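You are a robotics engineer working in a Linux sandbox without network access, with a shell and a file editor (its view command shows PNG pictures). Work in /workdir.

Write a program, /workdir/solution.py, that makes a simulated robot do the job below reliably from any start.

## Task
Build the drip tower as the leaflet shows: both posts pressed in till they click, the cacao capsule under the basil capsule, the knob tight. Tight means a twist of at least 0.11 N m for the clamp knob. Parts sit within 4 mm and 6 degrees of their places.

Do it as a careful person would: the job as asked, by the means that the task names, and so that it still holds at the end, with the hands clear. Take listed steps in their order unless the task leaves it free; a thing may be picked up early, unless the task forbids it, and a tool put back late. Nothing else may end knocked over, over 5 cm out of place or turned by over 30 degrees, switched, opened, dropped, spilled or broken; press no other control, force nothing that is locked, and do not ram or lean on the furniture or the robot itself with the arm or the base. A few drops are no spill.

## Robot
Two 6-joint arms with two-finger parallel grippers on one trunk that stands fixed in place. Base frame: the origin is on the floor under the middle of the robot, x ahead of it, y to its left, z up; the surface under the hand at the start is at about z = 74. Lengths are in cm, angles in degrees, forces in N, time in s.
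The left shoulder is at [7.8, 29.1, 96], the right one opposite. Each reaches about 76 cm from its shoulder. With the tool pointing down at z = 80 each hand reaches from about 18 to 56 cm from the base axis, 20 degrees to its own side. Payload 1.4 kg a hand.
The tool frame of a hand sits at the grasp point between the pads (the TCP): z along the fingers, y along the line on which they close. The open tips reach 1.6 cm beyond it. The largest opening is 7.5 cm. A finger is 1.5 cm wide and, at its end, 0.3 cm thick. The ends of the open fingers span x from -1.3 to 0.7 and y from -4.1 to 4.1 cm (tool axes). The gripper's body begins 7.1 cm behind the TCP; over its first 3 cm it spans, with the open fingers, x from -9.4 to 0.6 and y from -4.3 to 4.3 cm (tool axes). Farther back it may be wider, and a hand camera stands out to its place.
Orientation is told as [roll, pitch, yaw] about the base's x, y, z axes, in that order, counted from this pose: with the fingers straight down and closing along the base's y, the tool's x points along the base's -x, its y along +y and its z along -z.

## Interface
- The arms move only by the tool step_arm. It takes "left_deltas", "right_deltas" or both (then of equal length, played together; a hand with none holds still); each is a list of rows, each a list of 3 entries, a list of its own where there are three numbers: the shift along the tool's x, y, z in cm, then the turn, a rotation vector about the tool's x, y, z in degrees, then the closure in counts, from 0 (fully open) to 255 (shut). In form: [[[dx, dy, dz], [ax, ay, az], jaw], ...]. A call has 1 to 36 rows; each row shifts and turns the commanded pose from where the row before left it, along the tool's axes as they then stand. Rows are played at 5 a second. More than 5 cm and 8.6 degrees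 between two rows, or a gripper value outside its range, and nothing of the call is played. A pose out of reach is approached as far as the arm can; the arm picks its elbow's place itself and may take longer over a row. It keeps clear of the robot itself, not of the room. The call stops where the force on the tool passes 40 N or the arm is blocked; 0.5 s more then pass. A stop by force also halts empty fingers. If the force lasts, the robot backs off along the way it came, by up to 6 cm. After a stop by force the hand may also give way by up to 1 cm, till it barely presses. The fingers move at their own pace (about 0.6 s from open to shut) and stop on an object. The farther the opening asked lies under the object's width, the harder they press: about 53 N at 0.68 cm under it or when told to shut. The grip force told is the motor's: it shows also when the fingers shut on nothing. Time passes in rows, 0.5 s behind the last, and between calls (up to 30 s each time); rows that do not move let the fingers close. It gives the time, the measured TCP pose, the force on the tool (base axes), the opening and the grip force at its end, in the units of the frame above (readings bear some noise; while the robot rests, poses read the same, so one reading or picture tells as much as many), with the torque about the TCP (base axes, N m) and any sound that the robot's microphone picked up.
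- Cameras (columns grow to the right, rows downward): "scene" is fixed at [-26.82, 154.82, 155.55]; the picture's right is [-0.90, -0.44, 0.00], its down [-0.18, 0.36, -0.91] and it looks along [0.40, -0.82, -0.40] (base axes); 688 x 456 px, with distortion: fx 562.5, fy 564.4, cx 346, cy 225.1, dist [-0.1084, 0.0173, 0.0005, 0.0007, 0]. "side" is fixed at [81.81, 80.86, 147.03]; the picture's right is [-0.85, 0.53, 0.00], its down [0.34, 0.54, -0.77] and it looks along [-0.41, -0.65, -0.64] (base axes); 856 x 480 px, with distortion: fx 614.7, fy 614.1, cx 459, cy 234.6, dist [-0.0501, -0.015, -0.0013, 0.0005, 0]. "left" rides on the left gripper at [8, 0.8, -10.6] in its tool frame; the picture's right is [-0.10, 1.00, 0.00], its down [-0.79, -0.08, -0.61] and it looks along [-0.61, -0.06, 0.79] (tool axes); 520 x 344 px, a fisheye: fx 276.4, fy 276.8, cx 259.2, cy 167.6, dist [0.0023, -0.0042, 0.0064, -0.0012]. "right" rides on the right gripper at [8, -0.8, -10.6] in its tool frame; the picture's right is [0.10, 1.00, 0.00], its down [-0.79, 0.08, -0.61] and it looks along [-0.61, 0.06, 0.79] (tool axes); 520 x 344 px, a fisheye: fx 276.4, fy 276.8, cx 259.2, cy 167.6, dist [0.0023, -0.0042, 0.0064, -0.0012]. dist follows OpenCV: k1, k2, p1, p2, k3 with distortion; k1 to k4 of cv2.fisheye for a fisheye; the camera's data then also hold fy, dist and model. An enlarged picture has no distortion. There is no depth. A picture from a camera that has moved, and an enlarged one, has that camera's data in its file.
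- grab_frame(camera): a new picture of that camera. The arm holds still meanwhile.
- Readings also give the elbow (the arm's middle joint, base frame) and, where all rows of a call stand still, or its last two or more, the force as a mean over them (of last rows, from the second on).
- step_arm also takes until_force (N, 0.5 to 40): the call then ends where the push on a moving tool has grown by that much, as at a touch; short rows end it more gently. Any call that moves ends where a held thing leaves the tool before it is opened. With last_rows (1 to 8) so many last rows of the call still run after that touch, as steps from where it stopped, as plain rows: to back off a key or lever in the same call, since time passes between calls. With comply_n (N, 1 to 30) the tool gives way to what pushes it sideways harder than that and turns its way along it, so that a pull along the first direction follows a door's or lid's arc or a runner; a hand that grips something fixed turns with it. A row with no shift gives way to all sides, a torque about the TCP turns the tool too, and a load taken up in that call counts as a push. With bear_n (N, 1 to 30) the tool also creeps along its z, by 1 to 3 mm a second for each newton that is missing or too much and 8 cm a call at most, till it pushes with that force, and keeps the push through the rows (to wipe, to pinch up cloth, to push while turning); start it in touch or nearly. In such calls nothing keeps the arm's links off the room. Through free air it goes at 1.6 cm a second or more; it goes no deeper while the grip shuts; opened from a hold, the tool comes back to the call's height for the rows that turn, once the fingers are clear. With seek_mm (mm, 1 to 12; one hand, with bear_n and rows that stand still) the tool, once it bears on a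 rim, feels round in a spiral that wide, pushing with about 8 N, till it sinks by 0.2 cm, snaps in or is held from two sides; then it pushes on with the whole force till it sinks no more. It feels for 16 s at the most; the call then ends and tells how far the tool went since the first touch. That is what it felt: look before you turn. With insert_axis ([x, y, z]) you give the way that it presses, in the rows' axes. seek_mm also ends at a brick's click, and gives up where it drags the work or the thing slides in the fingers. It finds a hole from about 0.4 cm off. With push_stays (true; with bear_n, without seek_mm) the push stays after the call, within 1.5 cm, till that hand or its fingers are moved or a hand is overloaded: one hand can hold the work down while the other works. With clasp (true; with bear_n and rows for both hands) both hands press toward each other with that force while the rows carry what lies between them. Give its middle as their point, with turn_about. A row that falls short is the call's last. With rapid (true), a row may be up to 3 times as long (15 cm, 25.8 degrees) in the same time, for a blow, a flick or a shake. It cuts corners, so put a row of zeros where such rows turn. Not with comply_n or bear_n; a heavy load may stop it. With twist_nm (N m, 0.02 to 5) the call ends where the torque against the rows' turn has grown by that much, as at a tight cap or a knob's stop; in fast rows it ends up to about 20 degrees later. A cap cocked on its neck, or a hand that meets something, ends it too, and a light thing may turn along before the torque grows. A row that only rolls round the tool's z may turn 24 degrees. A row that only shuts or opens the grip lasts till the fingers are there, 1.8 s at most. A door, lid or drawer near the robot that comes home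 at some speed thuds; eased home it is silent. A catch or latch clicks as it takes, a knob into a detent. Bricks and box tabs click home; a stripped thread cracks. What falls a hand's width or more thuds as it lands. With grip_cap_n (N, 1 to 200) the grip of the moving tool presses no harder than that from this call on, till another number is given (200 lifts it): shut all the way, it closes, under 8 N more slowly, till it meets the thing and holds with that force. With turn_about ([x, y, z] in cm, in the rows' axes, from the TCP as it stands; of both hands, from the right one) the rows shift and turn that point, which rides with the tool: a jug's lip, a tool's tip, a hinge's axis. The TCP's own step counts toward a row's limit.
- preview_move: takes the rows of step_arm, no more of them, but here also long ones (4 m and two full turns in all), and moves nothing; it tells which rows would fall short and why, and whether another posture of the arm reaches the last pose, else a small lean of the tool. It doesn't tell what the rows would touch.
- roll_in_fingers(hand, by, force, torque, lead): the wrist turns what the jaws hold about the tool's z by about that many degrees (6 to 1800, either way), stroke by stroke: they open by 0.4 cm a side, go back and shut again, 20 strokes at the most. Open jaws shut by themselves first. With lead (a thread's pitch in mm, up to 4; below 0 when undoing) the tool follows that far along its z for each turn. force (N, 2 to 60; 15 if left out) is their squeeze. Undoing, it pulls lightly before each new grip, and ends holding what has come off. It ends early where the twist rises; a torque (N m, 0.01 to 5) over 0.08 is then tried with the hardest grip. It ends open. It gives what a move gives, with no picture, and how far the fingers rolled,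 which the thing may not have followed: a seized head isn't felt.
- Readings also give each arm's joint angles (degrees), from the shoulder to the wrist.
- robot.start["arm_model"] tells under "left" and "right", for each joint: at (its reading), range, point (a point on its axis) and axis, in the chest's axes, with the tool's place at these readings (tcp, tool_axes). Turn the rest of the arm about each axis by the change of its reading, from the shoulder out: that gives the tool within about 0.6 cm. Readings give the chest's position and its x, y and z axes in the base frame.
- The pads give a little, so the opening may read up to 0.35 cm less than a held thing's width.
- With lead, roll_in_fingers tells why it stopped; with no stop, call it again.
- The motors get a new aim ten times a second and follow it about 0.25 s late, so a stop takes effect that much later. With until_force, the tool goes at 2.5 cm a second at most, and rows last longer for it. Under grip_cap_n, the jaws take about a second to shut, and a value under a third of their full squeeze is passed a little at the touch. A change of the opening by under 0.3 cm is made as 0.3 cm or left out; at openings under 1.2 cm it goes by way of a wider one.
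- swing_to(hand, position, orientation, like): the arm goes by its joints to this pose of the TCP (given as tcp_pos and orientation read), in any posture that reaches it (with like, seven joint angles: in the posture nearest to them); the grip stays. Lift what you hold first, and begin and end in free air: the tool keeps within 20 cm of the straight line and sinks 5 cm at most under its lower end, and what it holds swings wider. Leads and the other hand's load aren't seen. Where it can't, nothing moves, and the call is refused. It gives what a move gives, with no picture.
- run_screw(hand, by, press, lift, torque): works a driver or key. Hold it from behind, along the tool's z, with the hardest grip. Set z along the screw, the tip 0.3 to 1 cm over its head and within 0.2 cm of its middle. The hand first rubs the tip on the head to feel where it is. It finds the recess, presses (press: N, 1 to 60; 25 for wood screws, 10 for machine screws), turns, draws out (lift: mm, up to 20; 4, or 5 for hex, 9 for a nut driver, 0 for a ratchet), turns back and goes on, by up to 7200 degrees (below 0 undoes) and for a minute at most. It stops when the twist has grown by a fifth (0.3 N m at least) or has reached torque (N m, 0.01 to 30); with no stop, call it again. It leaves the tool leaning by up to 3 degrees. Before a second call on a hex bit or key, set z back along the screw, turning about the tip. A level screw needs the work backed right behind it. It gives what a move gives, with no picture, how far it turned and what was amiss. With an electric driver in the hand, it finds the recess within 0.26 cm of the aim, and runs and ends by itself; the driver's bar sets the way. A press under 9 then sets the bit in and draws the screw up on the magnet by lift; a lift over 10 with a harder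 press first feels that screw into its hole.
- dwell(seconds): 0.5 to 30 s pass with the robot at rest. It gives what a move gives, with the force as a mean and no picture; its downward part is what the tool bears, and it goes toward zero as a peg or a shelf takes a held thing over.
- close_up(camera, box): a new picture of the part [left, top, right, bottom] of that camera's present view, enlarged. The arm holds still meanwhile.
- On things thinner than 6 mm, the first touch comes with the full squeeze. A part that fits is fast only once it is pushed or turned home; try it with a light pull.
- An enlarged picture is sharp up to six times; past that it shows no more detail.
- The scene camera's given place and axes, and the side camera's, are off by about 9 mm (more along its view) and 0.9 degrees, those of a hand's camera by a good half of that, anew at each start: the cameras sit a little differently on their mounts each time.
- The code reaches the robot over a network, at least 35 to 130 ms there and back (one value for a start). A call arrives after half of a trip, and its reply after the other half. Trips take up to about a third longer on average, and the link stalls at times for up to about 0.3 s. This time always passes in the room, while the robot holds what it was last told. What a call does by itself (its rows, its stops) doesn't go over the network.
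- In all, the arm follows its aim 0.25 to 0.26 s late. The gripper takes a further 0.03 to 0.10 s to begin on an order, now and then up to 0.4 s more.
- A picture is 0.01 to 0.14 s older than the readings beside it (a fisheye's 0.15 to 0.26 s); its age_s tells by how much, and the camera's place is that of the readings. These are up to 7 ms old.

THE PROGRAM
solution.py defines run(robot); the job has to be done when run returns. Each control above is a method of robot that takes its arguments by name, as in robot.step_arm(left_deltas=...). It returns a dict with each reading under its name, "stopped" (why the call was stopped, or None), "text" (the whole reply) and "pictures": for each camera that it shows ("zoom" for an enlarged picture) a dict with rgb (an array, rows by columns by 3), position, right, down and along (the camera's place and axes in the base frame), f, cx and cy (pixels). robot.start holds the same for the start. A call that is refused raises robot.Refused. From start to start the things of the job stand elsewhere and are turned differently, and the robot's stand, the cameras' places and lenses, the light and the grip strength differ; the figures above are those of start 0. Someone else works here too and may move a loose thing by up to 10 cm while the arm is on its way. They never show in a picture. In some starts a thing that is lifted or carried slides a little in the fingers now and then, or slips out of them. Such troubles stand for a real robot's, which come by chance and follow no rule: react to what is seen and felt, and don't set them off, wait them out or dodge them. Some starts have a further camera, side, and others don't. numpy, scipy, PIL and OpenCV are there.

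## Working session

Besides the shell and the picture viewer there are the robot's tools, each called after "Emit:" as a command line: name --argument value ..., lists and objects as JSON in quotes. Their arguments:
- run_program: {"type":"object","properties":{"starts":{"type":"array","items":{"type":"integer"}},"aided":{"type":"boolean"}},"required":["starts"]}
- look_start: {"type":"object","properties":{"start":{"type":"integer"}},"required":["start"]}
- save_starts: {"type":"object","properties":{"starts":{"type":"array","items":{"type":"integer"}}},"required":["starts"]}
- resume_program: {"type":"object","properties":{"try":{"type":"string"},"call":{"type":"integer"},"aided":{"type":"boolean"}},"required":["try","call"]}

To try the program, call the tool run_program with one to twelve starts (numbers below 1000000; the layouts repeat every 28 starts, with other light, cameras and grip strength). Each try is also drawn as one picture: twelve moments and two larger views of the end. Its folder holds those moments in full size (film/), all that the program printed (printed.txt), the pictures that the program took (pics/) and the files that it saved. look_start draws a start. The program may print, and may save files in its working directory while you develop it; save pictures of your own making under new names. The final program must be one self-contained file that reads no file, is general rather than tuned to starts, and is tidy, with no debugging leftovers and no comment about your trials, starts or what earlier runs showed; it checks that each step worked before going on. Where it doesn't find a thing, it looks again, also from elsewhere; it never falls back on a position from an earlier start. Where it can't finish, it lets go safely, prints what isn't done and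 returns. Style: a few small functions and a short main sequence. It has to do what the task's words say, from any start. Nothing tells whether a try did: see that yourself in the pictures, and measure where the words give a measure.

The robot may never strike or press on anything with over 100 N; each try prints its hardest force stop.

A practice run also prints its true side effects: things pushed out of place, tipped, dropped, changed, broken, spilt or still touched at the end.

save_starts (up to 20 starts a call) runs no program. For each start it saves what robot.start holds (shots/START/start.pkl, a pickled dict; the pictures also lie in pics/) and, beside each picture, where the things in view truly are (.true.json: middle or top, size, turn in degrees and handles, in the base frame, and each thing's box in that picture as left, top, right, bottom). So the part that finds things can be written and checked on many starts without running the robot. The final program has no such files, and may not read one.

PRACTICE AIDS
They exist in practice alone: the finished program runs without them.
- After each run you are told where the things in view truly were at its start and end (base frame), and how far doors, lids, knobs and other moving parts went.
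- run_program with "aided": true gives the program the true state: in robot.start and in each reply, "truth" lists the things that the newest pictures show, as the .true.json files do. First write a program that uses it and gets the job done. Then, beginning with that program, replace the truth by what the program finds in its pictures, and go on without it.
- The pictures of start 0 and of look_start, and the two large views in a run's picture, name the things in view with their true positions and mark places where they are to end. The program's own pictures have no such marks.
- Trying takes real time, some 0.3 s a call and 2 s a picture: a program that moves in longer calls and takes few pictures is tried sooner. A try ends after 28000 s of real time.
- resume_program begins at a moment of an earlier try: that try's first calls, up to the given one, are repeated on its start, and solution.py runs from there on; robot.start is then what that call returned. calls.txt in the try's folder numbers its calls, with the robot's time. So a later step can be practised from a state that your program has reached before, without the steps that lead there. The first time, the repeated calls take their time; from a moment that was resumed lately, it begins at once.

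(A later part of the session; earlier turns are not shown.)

```bash
cd /workdir; cat src/k_handle.py src/l_base.py src/m_build.py src/z_main.py; cat dev/harness.py dev/view.py
```

```text
# ---------------------------------------------------------------- taking and leaving a part

SLIP = spread(.15, .15, 2, 2)


def sight(arm, thing, sigma):
    """A close look at a thing that may have moved by about sigma."""
    radius = thing.shape.bounds[1] + 1.5
    thing.shake(sigma)
    if not is_seen(thing, look(arm, thing.middle, radius, [thing])[thing]):
        thing.shake(4 * sigma)
        if not is_seen(thing, look(arm, thing.middle, radius + 2, [thing])[thing]):
            raise Lost(thing)


def take(thing, grasp):
    """Picks the thing up and lifts it free."""
    arm, scene = grasp.arm, grasp.arm.scene
    arm.other.park()
    arm.opening, rise = opening_for(grasp.width), rise_from(scene, thing)
    arm.travel(thing.pose @ grasp.T @ shift(z=-STAND_OFF))
    sight(arm, thing, spread(.15, .02, .3, 2) if lean(thing.pose) < 4 else SLIP)
    arm.slide(thing.pose @ grasp.T @ shift(z=-2.5), 1.5)
    sight(arm, thing, spread(.03, .01, .1, .3))
    arm.settle(thing.pose @ grasp.T @ shift(z=-.8), tolerance=.06)
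    arm.slide(thing.pose @ grasp.T, .4)
    arm.set_opening(0, grip_cap_n=GRIPS[thing.name][0])
    if not -.5 < arm.width - grasp.width < .35:
        let_go(arm, grasp.width)
        raise Lost(thing)
    thing.put(thing.pose, spread(.1, .05, 1, 1.5), like=thing, holder=arm)
    arm.slide(shift(z=rise) @ arm.pose, .7)
    sight(arm, thing, SLIP / 2)


def let_go(arm, width):
    """Opens the hand and draws it back."""
    arm.relax()
    if thing := arm.held:
        thing.put(thing.pose, spread(.06, .06, .7, .7), like=thing)
    arm.set_opening(opening_for(width))
    arm.slide(arm.pose @ shift(z=-STAND_OFF))


def lower(arm, thing, P, height, until=-.3):
    """Lowers the held thing along the z of P, from height above P. Returns how far above P it came to rest."""
    tip = thing.T[:3, 3]
    for step in itertools.count():
        height = max(height - (.25 if step < 5 or height < .8 else .6), until)
        T = P @ shift(z=height) @ inv(thing.T)
        arm.slide(T, .3)
        reached = (inv(P) @ thing.pose)[Z, 3]
        if reached > height + .3 or height == until:
            return reached
        if step < 4:
            arm.correct(T, tip, (1, 1, 0))


def put_down(arm, thing, P):
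    """Sets the held thing on the table at P."""
    P = P @ best_turn(arm, thing, P, 3)
    arm.travel(shift(z=3) @ P @ inv(thing.T))
    sight(arm, thing, SLIP)
    arm.settle(shift(z=.6) @ P @ inv(thing.T), tolerance=.06)
    for height in np.arange(.3, -.9, -.25):
        arm.slide(shift(z=height) @ P @ inv(thing.T), .3)
        if thing.pose[Z, 3] > P[Z, 3] + height + .2:
            break
    let_go(arm, arm.width)
    sight(arm, thing, SLIP)


def set_aside(scene, thing, keep_out=()):
    """Moves a loose thing to a free and handy place on the table, or else a neighbour that is in the way."""
    grips = GRIPS[thing.name][1] + ROUGH_GRIPS.get(thing.name, [])
    ways = ways_to_take(scene, thing, grips, scene.furniture([thing]))
    for P in rest_places(scene, thing, list(keep_out))[:200] if ways else ():
        if grasp := plan_transfer(scene, thing, ways, P, 3):
            take(thing, grasp)
            return put_down(grasp.arm, thing, P)
    for other in sorted(scene.loose([thing]), key=lambda other: norm(other.middle - thing.middle))[:3]:
        if len(ways_to_take(scene, thing, grips, scene.furniture([thing, other]))) > len(ways):
            return set_aside(scene, other, [*keep_out, (Shape().solid(ring(9, -5), ring(9, 5)), shift(*thing.middle))])
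    raise Trouble(f'the {thing.name} cannot be taken from where it is')


# ---------------------------------------------------------------- drawing the base into the reach of both arms

BASE_GOAL = np.array([39, -4, 180])
RECESS_FLOOR = shift(RECESS_X, 0, 2.4)
TIP = shift(.1, 0, 1.45)


def flat_pose(place):
    return shift(place[..., 0], place[..., 1], TABLE) @ turn(Z, place[..., 2])


def base_gaps(places, thing):
    """How near the base comes to the thing at each of its places (x, y, yaw)."""
    points = apply(thing.pose, thing.shape.skin)
    local = apply(inv(flat_pose(places)), points[points[:, Z] < TABLE + 8][::2])
    return norm((np.abs(local[..., :2]) - [10, 5.8]).clip(0), axis=-1).min(-1)


def plan_drag(scene):
    """A way for the base (rows of x, y, yaw) that passes the racks, and the loose things that are in that way."""
    base, random = scene[BASE], np.random.default_rng(0)
    start = np.r_[base.pose[:2, 3], 180 + wrap(heading(base.pose) - 180)]
    offsets = random.uniform(-1, 1, (1500, 3)) * [2.5, 4, 12]
    goals = BASE_GOAL + offsets
    vias = start + (goals - start) * random.uniform(-.2, 1.2, (1500, 3)).clip(0, 1) + random.normal(0, 1, (1500, 3)) * [3, 5, 0]
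    vias[:, 0] = vias[:, 0].clip(34, max(start[0], 45))
    ways = np.concatenate([np.linspace(start, vias, 10, False), np.linspace(vias, goals, 10)]).swapaxes(0, 1)
    costs = norm(np.diff(ways, axis=1) * [1, 1, .2], axis=2).sum(1) / 25 + norm(offsets / [2.5, 4, 12], axis=1) / 2
    blocks = {}
    for thing in scene.known([base]):
        gaps = base_gaps(ways, thing)
        need = np.minimum(np.linspace(gaps[0, 0] - .3, gaps[0, 0] + 6, 20), np.r_[[2] * 19, 3])
        blocks[thing] = (gaps < need).any(1)
        costs += blocks[thing] * (100 if thing not in scene.loose() else 2 if thing.name == RESERVOIR else 1)
    best = costs.argmin()
    if costs[best] > 100:
        raise Trouble('there is no free way for the base')
    return ways[best], [thing for thing in blocks if blocks[thing][best]]


def fine(way):
    """The way in steps of at most 1 cm or 4 degrees."""
    along = np.r_[0, norm(np.diff(way, axis=0) * [1, 1, .25], axis=1).cumsum()]
    return np.array([np.interp(np.linspace(0, along[-1], int(along[-1]) + 2), along, c) for c in way.T]).T


def plan_stroke(scene, way):
    """The arm, and its pose in the base's frame, that can follow most of the way; and for how many steps."""
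    azimuths, tilts = (a.ravel() for a in np.meshgrid(np.arange(0, 360, 10), np.arange(0, 66, 5)))
    holds = RECESS_FLOOR @ pointing(azimuths, tilts) @ inv(TIP)
    holds = shift(z=.6 * np.sin(tilts * DEG)) @ holds
    plans = []
    for arm in scene.arms:
        q = arm.joints_for(np.concatenate([flat_pose(way[:1])[:, None] @ holds @ shift(z=-5), flat_pose(way)[:, None] @ holds]))
        usable = np.minimum.accumulate(joint_room(q) > 10)
        usable[usable] = clearance(arm.balls(q[usable], 5.4), scene.furniture([scene[BASE]])) > 1.5
        counts = np.minimum.accumulate(usable).sum(0) - 1
        worth = np.minimum(counts, 25) / (1 + (tilts / 25) ** 2) * (counts >= min(4, len(way)))
        plans.append((worth.max(), arm, holds[worth.argmax()], counts[worth.argmax()]))
    worth, *plan = max(plans, key=lambda plan: plan[0])
    if worth <= 0:
        raise Trouble('the base cannot be reached')
    return plan


def drag(arm, base, hold, way):
    """Spreads the fingers in the base's recess and draws the base along the way, bearing down on it."""
    down = np.array([0, 0, -7, 0, 0, 0.])
    arm.other.park()
    arm.opening = 4
    arm.travel(base.pose @ hold @ shift(z=-5))
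    sight(arm, base, spread(.15, 0, 0, 1))
    arm.settle(shift(z=.8) @ base.pose @ hold, tolerance=.08)
    arm.slide(base.pose @ hold, .3)
    arm.push(base.pose @ hold, down / 2, .3)
    arm.set_opening(FULL_OPENING, grip_cap_n=200)
    base.put(base.pose, spread(.1, 0, 0, 1), like=base, holder=arm)
    effort, height = down, arm.pose[Z, 3]
    for place in [*way[1:], way[-1], way[-1]]:
        if arm.width > 6.2 or norm(effort[:2]) > 28:
            break
        T = flat_pose(place) @ inv(base.T)
        arm.push(T, effort)
        effort = (.3 * effort + .7 * arm.effort) * [1, 1, 0, 1, 1, 1] + down
    arm.push(arm.pose, down / 2)
    base.put(flat_pose(np.r_[base.pose[:2, 3], heading(base.pose)]), spread(1, 0, 0, 6))
    arm.set_opening(4)
    arm.relax()
    arm.slide(arm.pose @ shift(z=-STAND_OFF))
    sight(arm, base, spread(.3, 0, 0, 2))


def base_is_near(scene):
    T = scene[BASE].pose
    return (np.abs(np.r_[T[:2, 3] - BASE_GOAL[:2], wrap(heading(T) - BASE_GOAL[2])]) < [4, 6, 17]).all()


def bring_base_nearer(scene):
    """One move toward having the base in place: a thing out of its way, or a stroke."""
    way, blockers = plan_drag(scene)
    if blockers:
        swept = [(SHAPES[BASE], T) for T in flat_pose(way[::-2])]
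        return set_aside(scene, min(blockers, key=lambda thing: thing.middle[X]), swept)
    arm, hold, count = plan_stroke(scene, fine(way))
    drag(arm, scene[BASE], hold, fine(way)[:count])


# ---------------------------------------------------------------- building the tower

Step = namedtuple('Step', 'name support x z entry release')  # entry: how far over its seat the part begins to go in
LEAFLET = [
    Step(FLASK, BASE, RECESS_X, 2.4, .55, 0), Step(FUNNEL, FLASK, 0, 5.5, 1.0, 0),
    Step(LONG_POST, BASE, SOCKET_X, .85, 2.1, 0), Step(SMALL_ARM, LONG_POST, 0, 13.57, 1.65, 0),
    Step(SHORT_POST, LONG_POST, 0, 13.08, 2.1, 0), Step(GLASS, SMALL_ARM, ARM_REACH, -2.11, 3.1, 0),
    Step(FILTER, GLASS, 0, 1.2, 5.6, 0), Step(CACAO, FILTER, 0, .43, 6.85, 4.4), Step(BASIL, FILTER, 0, 2.55, 4.7, 2.3),
    Step(SPREADER, GLASS, 0, 6.28, 2.2, 0), Step(LARGE_ARM, SHORT_POST, 0, 10.33, 2.8, 0),
    Step(KNOB, SHORT_POST, 0, 11.88, 1.25, 0), Step(RESERVOIR, LARGE_ARM, ARM_REACH, -1.91, 2.9, 0),
    Step(LID, RESERVOIR, 0, 6.73, .6, 0), Step(NEEDLE, LID, 0, -4.99, 6.5, 0)]
HOVER = .45


def seat(scene, step):
    """Where the part belongs: on its support, and turned as the base is."""
    support = scene[step.support]
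    if support.shape.symmetry > 4:
        return support.pose @ turn(Z, heading(scene[BASE].pose) - heading(support.pose)) @ shift(step.x, 0, step.z)
    turns = support.pose @ alike(support.shape)
    return turns[np.abs(wrap(heading(turns) - heading(scene[BASE].pose))).argmin()] @ shift(step.x, 0, step.z)


def mouth(scene, step):
    return (seat(scene, step) @ shift(z=step.entry))[:3, 3]


def look_from_both_sides(scene, step, point):
    """Returns whether the part showed."""
    thing = scene[step.name]
    fits = [look(arm, point, 5, [scene[step.support], thing])[thing] for arm in scene.arms]
    return any(is_seen(thing, fit) for fit in fits)


def line_up(arm, step, spin, offset):
    """Brings the held part right over its seat, by looking from both sides."""
    scene, thing, doubt = arm.scene, arm.held, SLIP
    for _ in range(5):
        thing.shake(doubt)
        seen = look_from_both_sides(scene, step, mouth(scene, step) + [0, 0, 1])
        if not seen and doubt[0] > SLIP[0]:
            raise Lost(thing)
        doubt = SLIP / 6 if seen else 4 * SLIP
        P = seat(scene, step) @ shift(*offset, step.entry + HOVER) @ spin
        miss = between(thing.pose, P)
        if seen and norm(miss[:2]) < .05 and abs(miss[Z]) < .15 and norm(miss[3:]) < 1.2 * DEG:
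            return
        if seen:
            arm.settle(P @ inv(thing.T), thing.T[:3, 3])


def insert(arm, step):
    """Sets the held part into its seat; where it catches on the rim, lifts it and tries a little aside."""
    scene, thing = arm.scene, arm.held
    spin = best_turn(arm, thing, seat(scene, step) @ shift(z=step.release), step.entry - step.release + 2)
    arm.travel(seat(scene, step) @ shift(z=step.entry + 1.5) @ spin @ inv(thing.T))
    point = mouth(scene, step)
    arm.other.opening = FULL_OPENING
    arm.other.travel(viewpoint(arm.other, point, [thing, scene[step.support]], [point - arm.camera[:3, 3]]))
    for offset in [(0, 0), (0, 0), (.08, 0), (-.08, 0), (0, .08), (0, -.08)]:
        line_up(arm, step, spin, offset)
        P = seat(scene, step) @ shift(*offset, step.release) @ spin
        left = lower(arm, thing, P, step.entry + HOVER - step.release, 0 if step.release else -.4)
        if left < FIRM.get(step.name, .3):
            return P
        arm.slide(P @ shift(z=step.entry + HOVER - step.release) @ inv(thing.T), .5)
    raise Trouble(f'the {thing.name} does not go in')


FIRM = {LONG_POST: 1.5, SHORT_POST: 1.5, KNOB: 1.5}


def press_home(arm, P):
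    """Presses the held post down, harder and harder, till it clicks."""
    for force in range(8, 50, 4):
        thing = arm.held
        reply = arm.push(P @ shift(z=(inv(P) @ thing.pose)[Z, 3]) @ inv(thing.T), np.array([0, 0, -force, 0, 0, 0]), .5)
        if 'click' in reply['text']:
            return
    raise Trouble('the post does not click')


def screw_tight(arm, P):
    pass


def check_seated(scene, step):
    thing = scene[step.name]
    thing.put(seat(scene, step) if step.release else thing.pose, spread(.1, .2, 1.5, 1.5), like=thing)
    seen = look_from_both_sides(scene, step, thing.middle)
    miss = inv(seat(scene, step)) @ thing.pose
    if not seen:
        raise Lost(thing)
    if norm(miss[:3, 3]) > .4 or lean(miss) > 5:
        raise Trouble(f'the {thing.name} does not sit right')


def build_in(scene, step):
    """One move toward having the part in its seat: a new grip by way of the table, or the step itself."""
    thing = scene[step.name]
    ways = ways_to_take(scene, thing, GRIPS[step.name][1], scene.furniture([thing]))
    grasp = plan_transfer(scene, thing, ways, seat(scene, step) @ shift(z=step.release), step.entry - step.release + 2)
    if not grasp:
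        return set_aside(scene, thing)
    take(thing, grasp)
    P = insert(grasp.arm, step)
    if step.name in (LONG_POST, SHORT_POST):
        press_home(grasp.arm, P)
    if step.name == KNOB:
        screw_tight(grasp.arm, P)
    let_go(grasp.arm, grasp.width)
    check_seated(scene, step)
    scene.built.append(thing)


# ---------------------------------------------------------------- the job

def persist(scene, done, move, tries):
    """Repeats a move till done() holds, finding again whatever gets lost on the way."""
    for _ in range(tries):
        if done():
            return
        try:
            move()
        except Lost as lost:
            search(scene, lost.thing)
    if not done():
        raise Trouble('it took too many tries')


def explore(scene):
    for arm in scene.arms:
        arm.park()
    learn_scene(scene, [view for arm in scene.arms for view in survey(arm)])


def build(scene):
    persist(scene, lambda: base_is_near(scene), lambda: bring_base_nearer(scene), 20)
    for step in LEAFLET:
        persist(scene, lambda: scene[step.name] in scene.built, lambda: build_in(scene, step), 6)
    for arm in scene.arms:
        arm.park()


def run(robot):
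    scene = Scene()
    for name in ('left', 'right'):
        Arm(robot, scene, name)
    explore(scene)
    build(scene)
"""dev: runs the src program with a trace and checkpoints"""
import os; os.environ['OMP_NUM_THREADS']=os.environ['OPENBLAS_NUM_THREADS']='1'
import sys,glob,pickle,time,traceback,json,shutil,re,numpy as np
import lib,rec
np.set_printoptions(precision=2,suppress=True,linewidth=220,legacy='1.25')
CFG=json.load(open('/workdir/dev/cfg.json'))
def save(sc,path):
    R=sc.arms[0].robot
    for a in sc.arms: a.robot=None
    pickle.dump(sc,open(path,'wb'))
    for a in sc.arms: a.robot=R
def restore(m,path,robot):
    sc=pickle.load(open(path,'rb'))
    for a in sc.arms: a.robot=robot
    for t in sc.things.values(): t.shape=m.SHAPES[t.name]
    return sc
def instrument(m,robot,S,out,checkpoints=True):
    def say(*a): print(f"{robot.n+S['n0']:4d} {robot.last.get('t',S['t']):6.1f}",' '*S['depth'],*a,file=out,flush=True); S['t']=robot.last.get('t',S['t'])
    m.say=say
    def short(x):
        if isinstance(x,(m.Thing,m.Arm,m.Step)): return x.name
        if isinstance(x,m.Grasp): return f'{x.arm.name} tilt{180-m.lean(x.T):.0f} cost{x.cost:.1f}'
        if isinstance(x,float): return f'{x:.2f}'
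        return ''
    def trace(owner,name,after=None,before=None,quiet=False):
        if not hasattr(owner,name): return
        f=getattr(owner,name)
        def w(*a,**k):
            if before: before(*a)
            if not quiet: say(name,*filter(None,map(short,a)))
            S['depth']+=1
            try: r=f(*a,**k)
            except m.Trouble as e:
                if not getattr(e,'told',0): say('!!',type(e).__name__,e); e.told=1
                raise
            finally: S['depth']-=1
            if after: after(r,*a)
            return r
        setattr(owner,name,w)
    def ck(sc,*a):
        if checkpoints and not any(x.held for x in sc.arms) and S['depth']==0:
            if 't' not in robot.last: sc.arms[0].rest(.5)
            save(sc,f"ck_{robot.n+S['n0']}_{robot.last['t']:.1f}.pkl")
    def true(th):
        t=robot.truth.get(th.name)
        return f"true {t['centre']} yaw{t['yaw']} tilt{t['tilt']} z{t['foot_top_z']}" if t and CFG.get('truth') else ''
    def on_look(r,arm,p,rad,first=()): say(' look',arm.name,*[f'{t.name.split()[-1][:4]}:{f.score:.2f}/{f.count}' for t,f in r.items() if f.count>=10 or t in first])
    def on_play(r,arm,*a):
        extra=[l for l in r['text'].split('\n') if not re.match(r'(t:|left|right|chest)',l)]
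        if extra: say(' TEXT',extra)
    def on_push(r,arm,T,e,*a): say(' push',e,'miss',m.between(arm.pose,T)*[1,1,1,57,57,57],'effort',arm.effort,'F',r[arm.name+'_wrist_force'],'w',arm.width,f'z {arm.pose[2,3]:.2f}')
    def on_seated(r,sc,st):
        th=sc[st.name]; d=m.inv(m.seat(sc,st))@th.pose; say(' seated',th.name,d[:3,3],f'lean {m.lean(d):.1f} yaw {m.heading(d):.1f} z {th.pose[2,3]:.2f}',true(th))
    def on_learn(r,sc,*a): say('missing',[t.name for t in sc.things.values() if not t.known],'leaning',[(t.name,round(m.lean(t.T))) for t in sc.known() if m.lean(t.T)>4])
    for n in('bring_base_nearer','build_in'): trace(m,n,before=ck)
    for n in('search','set_aside','put_down','insert','press_home','screw_tight','let_go','line_up','pull_nearer'): trace(m,n)
    trace(m,'take',after=lambda r,th,g:say(' held',f'w {g.arm.width} f {g.arm.squeeze}',m.between(m.inv(g.T),th.T)*[1,1,1,57,57,57]))
    trace(m,'drag',after=lambda r,a,b,h,w:say(' base',b.pose[:2,3],f'{m.heading(b.pose):.0f}','wanted',w[-1],true(b)))
    trace(m,'lower',after=lambda r,a,t,P,*x:say(f' lowered to {r:.2f}',(m.inv(P)@t.pose)[:2,3],'effort',a.effort[:3]),quiet=True)
    trace(m,'look',after=on_look,quiet=True); trace(m,'check_seated',after=on_seated,quiet=True); trace(m,'learn_scene',after=on_learn,quiet=True)
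    trace(m.Arm,'play',after=on_play,quiet=True); trace(m.Arm,'push',after=on_push,quiet=True)
def begin(m,robot,S):
    if not robot.start['t']:
        sc=m.Scene(); [m.Arm(robot,sc,n) for n in('left','right')]; return sc
    for f in sorted(glob.glob(f"/workdir/runs/*/ck_*_{robot.start['t']:.1f}.pkl"),reverse=True):
        sc=restore(m,f,robot); q=[a.q for a in sc.arms]
        for a in sc.arms: a.read(robot.start)
        if np.abs(np.subtract(q,[a.q for a in sc.arms])).max()<.5: S['n0']=int(os.path.basename(f).split('_')[1]); return sc
    raise SystemExit('no checkpoint')
def job(m,sc):
    if not sc[m.BASE].known: m.explore(sc)
    m.build(sc)
def run(robot):
    shutil.copytree('/workdir/src','src',dirs_exist_ok=True); m=lib.load(os.path.abspath('src')); robot=rec.Recorder(robot); S=dict(depth=0,n0=0,t=0); t0=time.time()
    sc=begin(m,robot,S); instrument(m,robot,S,open('log.txt','w'))
    if CFG.get('stop'): m.LEAFLET[:]=m.LEAFLET[:CFG['stop']]
    try:
        if CFG.get('extra'): exec(open('/workdir/dev/'+CFG['extra']).read(),{**m.__dict__,'sc':sc,'robot':robot,'m':m})
        else: job(m,sc)
        print('finished')
    except Exception as e: m.say(traceback.format_exc()); print('ended:',repr(e))
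    print(len(sc.built),'built; calls',robot.n,f'wall {time.time()-t0:.0f} cpu {time.process_time():.0f}'); save(sc,'end.pkl')
"""dev: view.py run call.. : replays from the last checkpoint and overlays the looks that end at those calls (SRC=1: present src; RAW=1: no overlay)"""
import os,sys,glob,cv2,pickle,numpy as np
import harness as H, lib, rec
def replay(run,first,last,hook,src=None):
    run='/workdir/runs/'+glob.glob('/workdir/runs/'+run+'*')[0].split('/')[-1]; m=lib.load(src or run+'/src')
    cks=sorted((int(os.path.basename(f).split('_')[1]),f) for f in glob.glob(run+'/ck_*')); R=rec.Replay(run)
    n0=cks[0][0]-(0 if 't' in R.start and R.start['t'] else cks[0][0])
    n,f=[c for c in cks if c[0]<first][-1]; R.n=n-n0; R.stop=min(R.stop,last-n0); R.last=R.log[R.n][2]
    sc=H.restore(m,f,R); S=dict(depth=0,n0=n0,t=0); H.instrument(m,R,S,open(os.environ.get('LOG','/dev/null'),'w'),False); hook(m,sc,lambda:R.n+n0)
    try: m.build(sc)
    except (rec.End,m.Trouble) as e: print('replay:',repr(e))
    return m,sc
def draw(m,sc,arm,p,k=1,things=None,raw=False):
    im=cv2.resize((255*(p.rgb[:,:,::-1]/255)**.8).astype(np.uint8),None,fx=k,fy=k,interpolation=cv2.INTER_CUBIC)
    for t in [] if raw else things or sc.known():
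        T=m.inv(arm.camera)@t.pose; P,_=m.visible_edges(p,t.shape,T,sc.screens(arm,[t])+[(t.shape,T,-.03)])
        for x,y in p.pixels(m.apply(T,P)): cv2.circle(im,(int((x*k+(k-1)/2)*16),int((y*k+(k-1)/2)*16)),20,(255,0,255),-1,cv2.LINE_AA,4)
    return im
def sheet(ims,cols,path='/workdir/tmp/a.png'):
    h,w=max(i.shape[0] for i in ims),max(i.shape[1] for i in ims); ims=[cv2.copyMakeBorder(i,0,h-i.shape[0],0,w-i.shape[1],0) for i in ims]; ims+=[ims[0]*0]*(-len(ims)%cols)
    cv2.imwrite(path,np.vstack([np.hstack(ims[i:i+cols]) for i in range(0,len(ims),cols)]))
if __name__=='__main__':
    want=list(map(int,sys.argv[2:])); ims=[]
    def hook(m,sc,n):
        W=m.Scene.watch
        def w(s,arm,p,things):
            r=W(s,arm,p,things)
            if n() in want: want.remove(n()); ims.append(draw(m,sc,arm,p,float(os.environ.get('K',1)),raw=os.environ.get('RAW')))
            return r
        m.Scene.watch=w
    while want:
        k=len(want); replay(sys.argv[1],min(want),max(x for x in want if x<min(want)+150),hook,os.environ.get('SRC') and '/workdir/src')
        if len(want)==k: print('no look at',want.pop(0))
    sheet(ims,min(len(ims),int(os.environ.get('C',3))))
```

```bash
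cd /workdir; cat src/h_find.py; ls runs; grep -n "" runs/013_start1/log.txt | sed -n 60,200p | cut -c1-170
```

```text
# ---------------------------------------------------------------- finding the things

SURVEY = [  # swing from the shoulder (outward), distance from it, height, the tool's turn beyond the swing, its tilt
    (28, 26, 96, 10, -4), (-5, 23, 94, -25, -10), (-45, 28, 96, 15, -3), (-48, 40, 100, 25, 8), (-30, 47, 100, -15, 18),
    (-22, 36, 101, 0, 14), (-8, 46, 99, 22, 15), (8, 36, 100, -15, 12), (20, 44, 100, -5, 16)]
UPPER_HALVES = (30, 0, 280, 230), (240, 0, 490, 230)
WHOLE_TABLE = (16, -64), (88, 72)
USUAL_SCORE = {FLASK: .76, GLASS: .82, RESERVOIR: .8, LID: .88, SPREADER: .9, KNOB: .9}
TINTS = {  # a ring on the part, and the range of its tint there, beyond the table's
    CACAO: (ring(1.3, 2.1), (.15, -1), (2, 2)), BASIL: (ring(1.3, 2.1), (-2, .3), (-.1, 2)),
    RESERVOIR: (ring(3.1, 3.2), (-1, .3), (2, 2))}


class TopView:
    """What several views show of level planes over a region of the table, with the known things left out."""
    CELL, BORDER = .2, 120

    def __init__(self, views, region, known=()):
        self.origin = np.array(region[0], float)
        self.cells = (np.subtract(region[1], region[0]) / self.CELL / 8).astype(int) * 8
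        self.sources, self.fields = [], {}
        for view in views:
            masks = [view.picture.mask(thing.shape.solids, inv(view.camera) @ thing.pose) for thing in known]
            self.sources.append((view.picture, view.camera, np.min([view.free] + masks, 0)))

    def place(self, row, column):
        return self.origin + self.CELL * np.array([row, column])

    def planes(self, height):
        """For each view, the plane at this height as an image (rows along x), and how much each cell counts."""
        grid = np.moveaxis(np.mgrid[3.5:self.cells[0]:8, 3.5:self.cells[1]:8], 0, -1) * self.CELL + self.origin
        points = np.dstack([grid, np.full(grid.shape[:2], TABLE + height)])
        for picture, camera, free in self.sources:
            seen = apply(inv(camera), points)
            maps = np.dstack([picture.pixels(seen), 1 / (1 + (norm(seen, axis=2) / 40) ** 6)]).astype(np.float32)
            u, v, weight = cv2.split(cv2.resize(maps, tuple(self.cells[::-1])))
            yield cv2.remap(picture.smooth, u, v, cv2.INTER_LINEAR), weight * cv2.remap(free, u, v, cv2.INTER_NEAREST)

    def field(self, height):
        """The two layers of the views' mean edge field in the plane at this height, with an empty border."""
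        if height not in self.fields:
            total, weights = 0, .05
            for image, weight in self.planes(height):
                total, weights = total + edge_field(image) * weight[..., None], weights + weight
            field = cv2.GaussianBlur(total / weights[..., None], (0, 0), .8)
            self.fields[height] = [np.pad(layer, self.BORDER) for layer in cv2.split(field)]
        return self.fields[height]

    def candidates(self, shape, count):
        """The poses on the table at which an upright shape's level edges show best."""
        level = np.abs(shape.directions[:, Z]) < .01
        yaws, stride = (np.arange(0, 360, 5), 2) if shape.symmetry < 4 else ([0], 1)
        points, directions, scores = shape.points[level][::stride], shape.directions[level][::stride], []
        for yaw in yaws:
            spots, tangents, score = apply(turn(Z, yaw), points), apply(turn(Z, yaw), directions), 0
            starts = np.round(spots[:, :2] / self.CELL).astype(int) + self.BORDER
            for (i, j), z, (a, b) in zip(starts, spots[:, Z], doubled(tangents)):
                window = np.s_[i:i + self.cells[0]:stride, j:j + self.cells[1]:stride]
                score = score + a * self.field(round(z * 4) / 4)[0][window] - b * self.field(round(z * 4) / 4)[1][window]
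            scores.append(score)
        which = np.argmax(scores, 0)
        return [shift(*self.place(stride * i, stride * j), TABLE) @ turn(Z, yaws[which[i, j]])
                for i, j in peaks(np.max(scores, 0), 11, count)]

    def busy_spots(self, count):
        """The places with the most edges, not counting long straight lines."""
        total, weights = 0, .05
        for image, weight in self.planes(2):
            field = edge_field(image, 3) * weight[..., None]
            lines = norm(cv2.GaussianBlur(field, (0, 0), 30), axis=2)
            total = total + cv2.GaussianBlur(norm(field, axis=2), (0, 0), 10) - 2 * lines
            weights = weights + cv2.blur(weight, (31, 31))
        return [self.place(i, j) for i, j in peaks(total / weights, 31, count)]


def peaks(image, size, count):
    rows, columns = np.nonzero(image == cv2.dilate(image, np.ones((size, size), np.uint8)))
    order = np.argsort(-image[rows, columns])[:count]
    return zip(rows[order], columns[order])


def survey(arm):
    """Views of the arm's side of the table: from each free place a whole picture and two enlarged ones."""
    views = []
    for swing, distance, height, extra, tilt in SURVEY:
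        place = shoulder(arm.side) @ turn(Z, swing * arm.side) @ shift(distance, 0, height - 96)
        T = place @ pointing(extra * arm.side, tilt)
        if arm.room(arm.joints_for(T), arm.scene.obstacles(arm)) > 3:
            arm.travel(T)
            views += [arm.snap(box) for box in (None, *UPPER_HALVES)]
    arm.park()
    return views


def wood_patches(view):
    """Poses for the base where a view shows a red-brown patch of about its size."""
    top = TopView([view], WHOLE_TABLE)
    image, weight = next(top.planes(2.95))
    tint = np.log(image[..., 0] + 5) - np.log(image[..., 2] + 5)
    for level in np.percentile(tint[weight > .1], 35) + [.2, .35, .5]:
        wood = cv2.morphologyEx(((tint > level) & (weight > .02)).astype(np.uint8), cv2.MORPH_OPEN, np.ones((13, 13)))
        for contour in cv2.findContours(wood, cv2.RETR_EXTERNAL, cv2.CHAIN_APPROX_SIMPLE)[0]:
            middle, sides, angle = cv2.minAreaRect(contour[..., ::-1].copy())
            short, long = np.sort(sides) * top.CELL
            if 8 < short < 16 and 14 < long < 27:
                for yaw in np.array([0, 180]) + angle + 90 * (sides[0] < sides[1]):
                    yield shift(*top.place(*middle), TABLE) @ turn(Z, yaw)


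def find_base(scene, views):
    """Looks for the base with one arm that is not calibrated yet."""
    base, fits = scene[BASE], []
    for view in views:
        for T in wood_patches(view):
            with view:
                guess, prior = inv(view.arm.camera) @ T, np.diag(spread(1.2, 2, 4, 4) ** 2)
                fit = Fit(view.picture, base.shape, guess, prior, scene.screens(view.arm, [base]))
            if fit.score > .65 and fit.count > 100 and (not base.known or abs(wrap(heading(T) - heading(base.T))) < 45):
                fits.append((fit.score ** 3 * fit.count, fit, view, T))
    if fits:
        _, fit, view, T = max(fits, key=lambda entry: entry[0])
        with view:
            if not base.known:
                base.put(T, spread(20, 0, 0, 30))
            scene.absorb(view.arm, base, fit)


def review(scene, views, things):
    """Corrects the estimate by the things in each of the views. Returns the things' mean score."""
    fits = []
    for view in views:
        with view:
            fits += scene.watch(view.arm, view.picture, things).values()
    return mean_score(fits)


def mean_score(fits):
    return sum(fit.score * fit.count for fit in fits) / (1 + sum(fit.count for fit in fits if fit.count >= 10))


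def tints(picture, pixels):
    """How much more red than green, and green than blue, the pixels are."""
    return -np.diff(np.log(picture.sample(pixels[None])[0] + 8), axis=1)


def table_tint(views):
    points = np.moveaxis(np.mgrid[30:60:2, -45:55:2, TABLE:TABLE + 1], 0, -1).reshape(-1, 3)
    samples = []
    for view in views:
        pixels = view.picture.pixels(apply(inv(view.camera), points))
        samples.append(tints(view.picture, pixels)[view.picture.shows(pixels) & (pixels[:, Y] < 120)])
    return np.median(np.vstack(samples), 0)


def right_colour(views, thing):
    patch, low, high = TINTS.get(thing.name, (ring(1, 0), -9, 9))
    points = apply(thing.pose, patch)
    tint = np.array([tints(v.picture, v.picture.pixels(apply(inv(v.camera), points))) - v.arm.grey for v in views])
    return ((tint > low) & (tint < high)).all(2).mean() > .2 or lean(thing.pose) > 45


def best_views(views, shape, T, count):
    """The views that show a shape at T largest and with little of it behind the fingers."""
    worth = []
    for view in views:
        points = apply(inv(view.camera) @ T, shape.skin)
        pixels = view.picture.pixels(points)
        column, row = pixels[view.picture.shows(pixels)].astype(int).T
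        worth.append((view.free[row, column].sum() / len(points)) ** 2 * view.picture.focal[0] ** .5 / norm(points[0]))
    return [views[i] for i in np.argsort(worth)[::-1][:count] if worth[i] > .25 * max(worth)]


def suppose(scene, thing, T):
    """Takes a thing to rest on the table at about T; a rack with the parts still missing. Returns them all."""
    thing.put(T, spread(.3, .02, .2, 3) if lean(T) < 3 else spread(.4, .15, 3, 6))
    parts = [scene[name] for name in RACKED.get(thing.name, ()) if not scene[name].known]
    for part in parts:
        part.put(T @ RACKED[thing.name][part.name], spread(.1, .05, 1, 2), like=thing)
    return [thing] + parts


def judge(scene, views, thing, T):
    """How well the views together bear out that the thing is at about T; 1 is as well as usual."""
    views, usual = best_views(views, thing.shape, T, 4), USUAL_SCORE.get(thing.name, .95)
    if not views or overlaps(scene, thing, T):
        return 0
    with scene.belief.trial():
        group = suppose(scene, thing, T)
        if review(scene, views, group) < .7 * usual or not right_colour(views, thing):
            return 0
        return review(scene, views, group) / usual - .1 * (lean(T) > 170)


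def overlaps(scene, thing, T):
    others, middle = scene.known([thing]), apply(T, thing.shape.bounds[0])
    if any(norm((apply(other.pose, solid.middle) - middle)[:2]) < 2 for other in others for solid in other.shape.solids):
        return True
    return clearance(as_balls(apply(T, thing.shape.skin)), [(other.shape, other.pose) for other in others], False) < -.45


def accept_best(scene, views, guesses, least):
    """Of guesses (thing and pose), takes the convincing ones, best first."""
    scores = [judge(scene, views, thing, T) for thing, T in guesses]
    for i in np.argsort(scores)[::-1]:
        thing, T = guesses[i]
        if scores[i] > least and not thing.known and not overlaps(scene, thing, T):
            review(scene, best_views(views, thing.shape, T, 6), suppose(scene, thing, T))


def resting_poses(shape):
    """The ways in which a shape can rest on the table, with its middle over the origin."""
    hull = ConvexHull(shape.skin[:, ::2])
    faces = norm(np.diff(hull.points[hull.simplices], axis=1)[:, 0], axis=1)
    leans = np.degrees(np.arctan2(hull.equations[:, 0], -hull.equations[:, 1]))[faces > 1.2].round()
    for T in turn(Y, np.unique(np.abs(np.r_[0, leans]))):
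        T = shift(*-apply(T, shape.bounds[0])[:2], -apply(T, shape.skin)[:, Z].min()) @ T
        yield from turn(Z, np.arange(0, 360, 360 if abs(lean(T) - 90) > 85 and shape.symmetry > 4 else 15)) @ T


def spot_guesses(scene, views, thing, spots):
    """The poses in which the thing fits best near the spots."""
    fits = []
    for spot in spots:
        for view in best_views(views, thing.shape, shift(*spot, TABLE), 1):
            with scene.belief.trial(), view:
                for T in resting_poses(thing.shape):
                    thing.put(shift(*spot, TABLE) @ T, spread(1.2, .1, 2 * (lean(T) > 1), 7))
                    fit = scene.fit(view.arm, view.picture, thing)
                    fits.append((fit.score * (fit.count > 30) + .1 * (lean(T) < 1), view.arm.camera @ fit.T))
    return [(thing, T) for _, T in sorted(fits, key=lambda entry: -entry[0])[:12]]


def upright_guesses(top, things):
    return [(thing, T @ flip) for thing in things if not thing.known for T in top.candidates(thing.shape, 8)
            for flip in turn(Z, [0, 180][:1 + (thing.name == POST_RACK)])]


def find(scene, views, things, region):
    """Looks for the things in a region of the views: upright first, then fallen over."""
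    whole = [view for view in views if view.picture.fisheye is not None]
    for least in (.93, .87):
        accept_best(scene, views, upright_guesses(TopView(whole, region, scene.known()), things), least)
    for thing in things:
        if not thing.known:
            top = TopView(whole, region, scene.known())
            spots = top.busy_spots(int(top.cells.prod() ** .5 / 30))
            accept_best(scene, views, upright_guesses(top, [thing]) + spot_guesses(scene, views, thing, spots), .82)


def learn_scene(scene, views):
    """Calibrates both arms on the base, ties the frame of the room to it, and finds all other things."""
    for arm in scene.arms:
        own = [view for view in views if view.arm is arm and view.picture.fisheye is not None]
        for view in own[:2]:
            with view:
                scene.watch_fingers(arm, view.picture)
        find_base(scene, own)
        arm.grey = table_tint(own)
    if scene[BASE].known:
        review(scene, [view for view in views if view.picture.fisheye is not None] * 2, [scene[BASE]])
        scene.belief.update(lambda: (np.zeros(6), scene[BASE].slopes()), 1e-6 * np.eye(6))
        racked = [name for parts in RACKED.values() for name in parts]
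        find(scene, views, [t for t in scene.things.values() if not t.known and t.name not in racked], WHOLE_TABLE)
        review(scene, views, scene.known())
002_start0
003_start0
004_start0
005_start0
006_start0
007_start0
007_start15
007_start4
008_start4
009_start4
010_start4
011_start0
011_start13
011_start19
011_start5
012_start0
012_start14
013_start1
013_start3
60: 212  275.2      look right base:0.56/116 flas:0.53/57
61: 219  275.2      look left base:0.71/92 flas:0.66/85
62: 220  275.2      look right base:0.58/115 flas:0.45/68
63: 224  286.9     lowered to 0.41 [ 0.07 -0.11] effort [-7.95 10.15 -4.24]
64: 225  288.1    line_up left small flask
65: 227  288.1      look left base:0.72/94 flas:0.65/59
66: 228  288.1      look right base:0.64/115 flas:0.60/34
67: 235  288.1      look left base:0.68/90 flas:0.60/85
68: 236  288.1      look right base:0.60/114 flas:0.64/73
69: 243  288.1      look left base:0.70/92 flas:0.58/85
70: 244  288.1      look right base:0.61/115 flas:0.57/73
71: 251  288.1      look left base:0.72/93 flas:0.62/86
72: 252  288.1      look right base:0.61/115 flas:0.63/72
73: 259  288.1      look left base:0.68/89 flas:0.62/85
74: 260  288.1      look right base:0.60/115 flas:0.58/73
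75: 266  318.9     lowered to 1.11 [0.13 0.05] effort [-5.71  7.27 -2.36]
76: 267  319.8    line_up left small flask
77: 269  319.8      look left base:0.66/90 flas:0.65/85
78: 270  319.8      look right base:0.59/115 flas:0.60/73
79: 277  319.8      look left base:0.66/94 flas:0.61/86
80: 278  319.8      look right base:0.62/115 flas:0.62/74
81: 282  319.8      look left base:0.65/90 flas:0.61/86
82: 283  319.8      look right base:0.61/115 flas:0.63/73
83: 290  319.8      look left base:0.66/91 flas:0.61/85
84: 291  319.8      look right base:0.62/115 flas:0.59/74
85: 298  319.8      look left base:0.70/92 flas:0.61/86
86: 299  319.8      look right base:0.61/116 flas:0.62/74
87: 305  347.5     lowered to 1.07 [0.08 0.02] effort [-5.56  5.18 -1.24]
88: 306  348.4    line_up left small flask
89: 308  348.4      look left base:0.67/91 flas:0.65/86
90: 309  348.4      look right base:0.63/116 flas:0.61/73
91: 316  348.4      look left base:0.69/94 flas:0.60/87
92: 317  348.4      look right base:0.62/116 flas:0.60/75
93: 324  348.4      look left base:0.65/89 flas:0.60/86
94: 325  348.4      look right base:0.61/116 flas:0.56/74
95: 332  348.4      look left base:0.72/89 flas:0.61/86
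96: 333  348.4      look right base:0.62/116 flas:0.56/74
97: 339  348.4      look left base:0.54/88 flas:0.59/86
98: 340  348.4      look right base:0.60/116 flas:0.61/71
99: 350  382.1     lowered to 0.13 [0.19 0.06] effort [-3.9   4.13 -2.57]
100: 350  382.1   let_go left 3.00
101: 351  382.9     push [0. 0. 0. 0. 0. 0.] miss [-0.04 -0.02  0.12  0.01 -0.2   0.01] effort [-0.85  0.81 -0.88 -0.3  -0.29  0.01] F [-1.2, 1.5, -0.8] w 3.1 z 83.68
102: 355  382.9     look left base:0.76/94 flas:0.58/64
103: 356  382.9     look right base:0.59/96 flas:0.55/64
104: 356  382.9    seated small flask [-0.17  0.01 -0.04] lean 1.3 yaw 104.9 z 76.36 true [36.0, -4.0, 79.6] yaw170.0 tilt0 z[76.4, 82.9]
105: 357  389.6  build_in drip funnel
106: 357  389.6   take drip funnel left tilt45 cost3.4
107: 361  389.6     look left funn:0.59/63 rack:0.98/21
108: 362  389.6     look left funn:0.72/63 rack:0.81/37
109: 365  389.6     look left funn:0.59/62 rack:0.87/21
110: 366  389.6     look left funn:0.70/62 rack:0.79/40
111: 376  389.6     look left funn:0.73/48 rack:0.94/25
112: 376  389.6    held w 4.88 f 15.8 [ 0.01  0.12  0.28  0.04 -0.34  0.01]
113: 376  389.6   insert left drip funnel
114: 378  422.7    line_up left drip funnel
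115: 380  422.7      look left flas:0.77/64 funn:0.73/48 base:0.67/71
116: 381  422.7      look right flas:0.54/63 funn:0.55/24 base:0.60/46
117: 388  422.7      look left flas:0.74/59 funn:0.74/48 base:0.68/74
118: 389  422.7      look right flas:0.61/63 funn:0.53/23 base:0.63/44
119: 396  422.7      look left flas:0.60/58 funn:0.74/48 base:0.68/75
120: 397  422.7      look right flas:0.59/60 funn:0.44/24 base:0.62/44
121: 404  422.7      look left flas:0.67/58 funn:0.77/48 base:0.69/74
122: 405  422.7      look right flas:0.60/60 funn:0.44/24 base:0.63/44
123: 412  422.7      look left flas:0.68/60 funn:0.74/48 base:0.71/75
124: 413  422.7      look right flas:0.57/63 funn:0.50/24 base:0.64/45
125: 415  449.9     lowered to 1.43 [0.05 0.15] effort [-1.    0.63 -1.9 ]
126: 416  451.0    line_up left drip funnel
127: 418  451.0      look left flas:0.70/58 funn:0.79/47 base:0.68/74
128: 419  451.0      look right flas:0.60/58 funn:0.48/24 base:0.60/45
129: 426  451.0      look left flas:0.68/59 funn:0.77/48 base:0.71/74
130: 427  451.0      look right flas:0.58/63 funn:0.46/24 base:0.62/45
131: 434  451.0      look left flas:0.64/59 funn:0.75/48 base:0.67/74
132: 435  451.0      look right flas:0.63/60 funn:0.52/24 base:0.65/45
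133: 438  451.0      look left flas:0.65/59 funn:0.80/48 base:0.69/74
134: 439  451.0      look right flas:0.64/60 funn:0.50/25 base:0.63/44
135: 442  451.0      look left flas:0.67/59 funn:0.75/48 base:0.69/74
136: 443  451.0      look right flas:0.61/60 funn:0.48/25 base:0.66/46
137: 448  474.0     lowered to 0.81 [0.06 0.13] effort [ 0.58  0.13 -1.21]
138: 449  475.3    line_up left drip funnel
139: 451  475.3      look left flas:0.70/55 funn:0.80/46 base:0.66/73
140: 452  475.3      look right flas:0.49/57 funn:0.50/25 base:0.65/44
141: 458  475.3      look left flas:0.65/59 funn:0.76/49 base:0.70/75
142: 459  475.3      look right flas:0.49/60 funn:0.50/25 base:0.65/44
143: 466  475.3      look left flas:0.65/57 funn:0.75/48 base:0.68/74
144: 467  475.3      look right flas:0.50/59 funn:0.40/26 base:0.66/46
145: 472  475.3      look left flas:0.62/59 funn:0.73/48 base:0.69/74
146: 473  475.3      look right flas:0.49/60 funn:0.50/27 base:0.67/46
147: 476  475.3      look left flas:0.62/59 funn:0.74/48 base:0.71/75
148: 477  475.3      look right flas:0.49/60 funn:0.27/28 base:0.67/46
149: 485  501.6     lowered to 1.04 [0.02 0.03] effort [-0.36  1.8  -1.95]
150: 486  502.7    line_up left drip funnel
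151: 488  502.7      look left flas:0.66/57 funn:0.82/45 base:0.70/72
152: 489  502.7      look right flas:0.51/58 funn:0.44/25 base:0.72/46
153: 496  502.7      look left flas:0.55/60 funn:0.76/48 base:0.67/74
154: 497  502.7      look right flas:0.50/63 funn:0.50/27 base:0.68/46
155: 504  502.7      look left flas:0.66/60 funn:0.76/49 base:0.70/74
156: 505  502.7      look right flas:0.47/61 funn:0.48/27 base:0.68/45
157: 511  502.7      look left flas:0.66/59 funn:0.75/48 base:0.71/74
158: 512  502.7      look right flas:0.46/60 funn:0.52/27 base:0.70/46
159: 515  502.7      look left flas:0.70/59 funn:0.78/48 base:0.69/74
160: 516  502.7      look right flas:0.47/60 funn:0.48/26 base:0.71/46
161: 519  526.2     lowered to 1.30 [0.14 0.1 ] effort [-1.79  3.06 -0.79]
162: 520  527.2    line_up left drip funnel
163: 522  527.2      look left flas:0.60/57 funn:0.78/48 base:0.67/73
164: 523  527.2      look right flas:0.50/58 funn:0.44/25 base:0.70/46
165: 530  527.2      look left flas:0.63/60 funn:0.78/48 base:0.70/75
166: 531  527.2      look right flas:0.53/62 funn:0.47/25 base:0.70/46
167: 538  527.2      look left flas:0.64/58 funn:0.77/48 base:0.68/74
168: 539  527.2      look right flas:0.49/59 funn:0.48/26 base:0.74/46
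169: 546  527.2      look left flas:0.66/61 funn:0.78/47 base:0.74/74
170: 547  527.2      look right flas:0.45/63 funn:0.47/27 base:0.72/47
171: 554  527.2      look left flas:0.57/59 funn:0.78/48 base:0.68/74
172: 555  527.2      look right flas:0.49/60 funn:0.27/28 base:0.71/47
173: 561  557.8     lowered to 1.51 [0.01 0.1 ] effort [-0.03  0.49  0.3 ]
174: 562  558.6    line_up left drip funnel
175: 564  558.6      look left flas:0.65/59 funn:0.80/46 base:0.74/74
176: 565  558.6      look right flas:0.46/60 funn:0.49/25 base:0.73/47
177: 572  558.6      look left flas:0.67/59 funn:0.80/48 base:0.71/74
178: 573  558.6      look right flas:0.50/60 funn:0.48/25 base:0.69/47
179: 575  568.1     lowered to 1.45 [0.06 0.11] effort [ 0.26  0.87 -0.29]
180: 576  569.1    !! Trouble the drip funnel does not go in
181: 576  569.1  Traceback (most recent call last):
182:  File "/workdir/dev/harness.py", line 79, in run
183:    else: job(m,sc)
184:          ~~~^^^^^^
185:  File "/workdir/dev/harness.py", line 72, in job
186:    m.build(sc)
187:    ~~~~~~~^^^^
188:  File "/workdir/runs/013_start1/src/z_main.py", line 27, in build
189:    persist(scene, lambda: scene[step.name] in scene.built, lambda: build_in(scene, step), 6)
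190:    ~~~~~~~^^^^^^^^^^^^^^^^^^^^^^^^^^^^^^^^^^^^^^^^^^^^^^^^^^^^^^^^^^^^^^^^^^^^^^^^^^^^^^^^^^
191:  File "/workdir/runs/013_start1/src/z_main.py", line 11, in persist
192:    move()
193:    ~~~~^^
194:  File "/workdir/runs/013_start1/src/z_main.py", line 27, in <lambda>
195:    persist(scene, lambda: scene[step.name] in scene.built, lambda: build_in(scene, step), 6)
196:                                                                    ~~~~~~~~^^^^^^^^^^^^^
197:  File "/workdir/dev/harness.py", line 32, in w
198:    try: r=f(*a,**k)
199:           ~^^^^^^^^
200:  File "/workdir/runs/013_start1/src/m_build.py", line 108, in build_in
```

```bash
cd /workdir/dev; export OMP_NUM_THREADS=1 OPENBLAS_NUM_THREADS=1; time python3 view.py 013_start1 211 212 355 356 380 381 2>&1 | tail -5
```

```text
replay: End('end')
replay: End('end')
real	0m5.573s
user	0m5.070s
sys	0m0.255s
```

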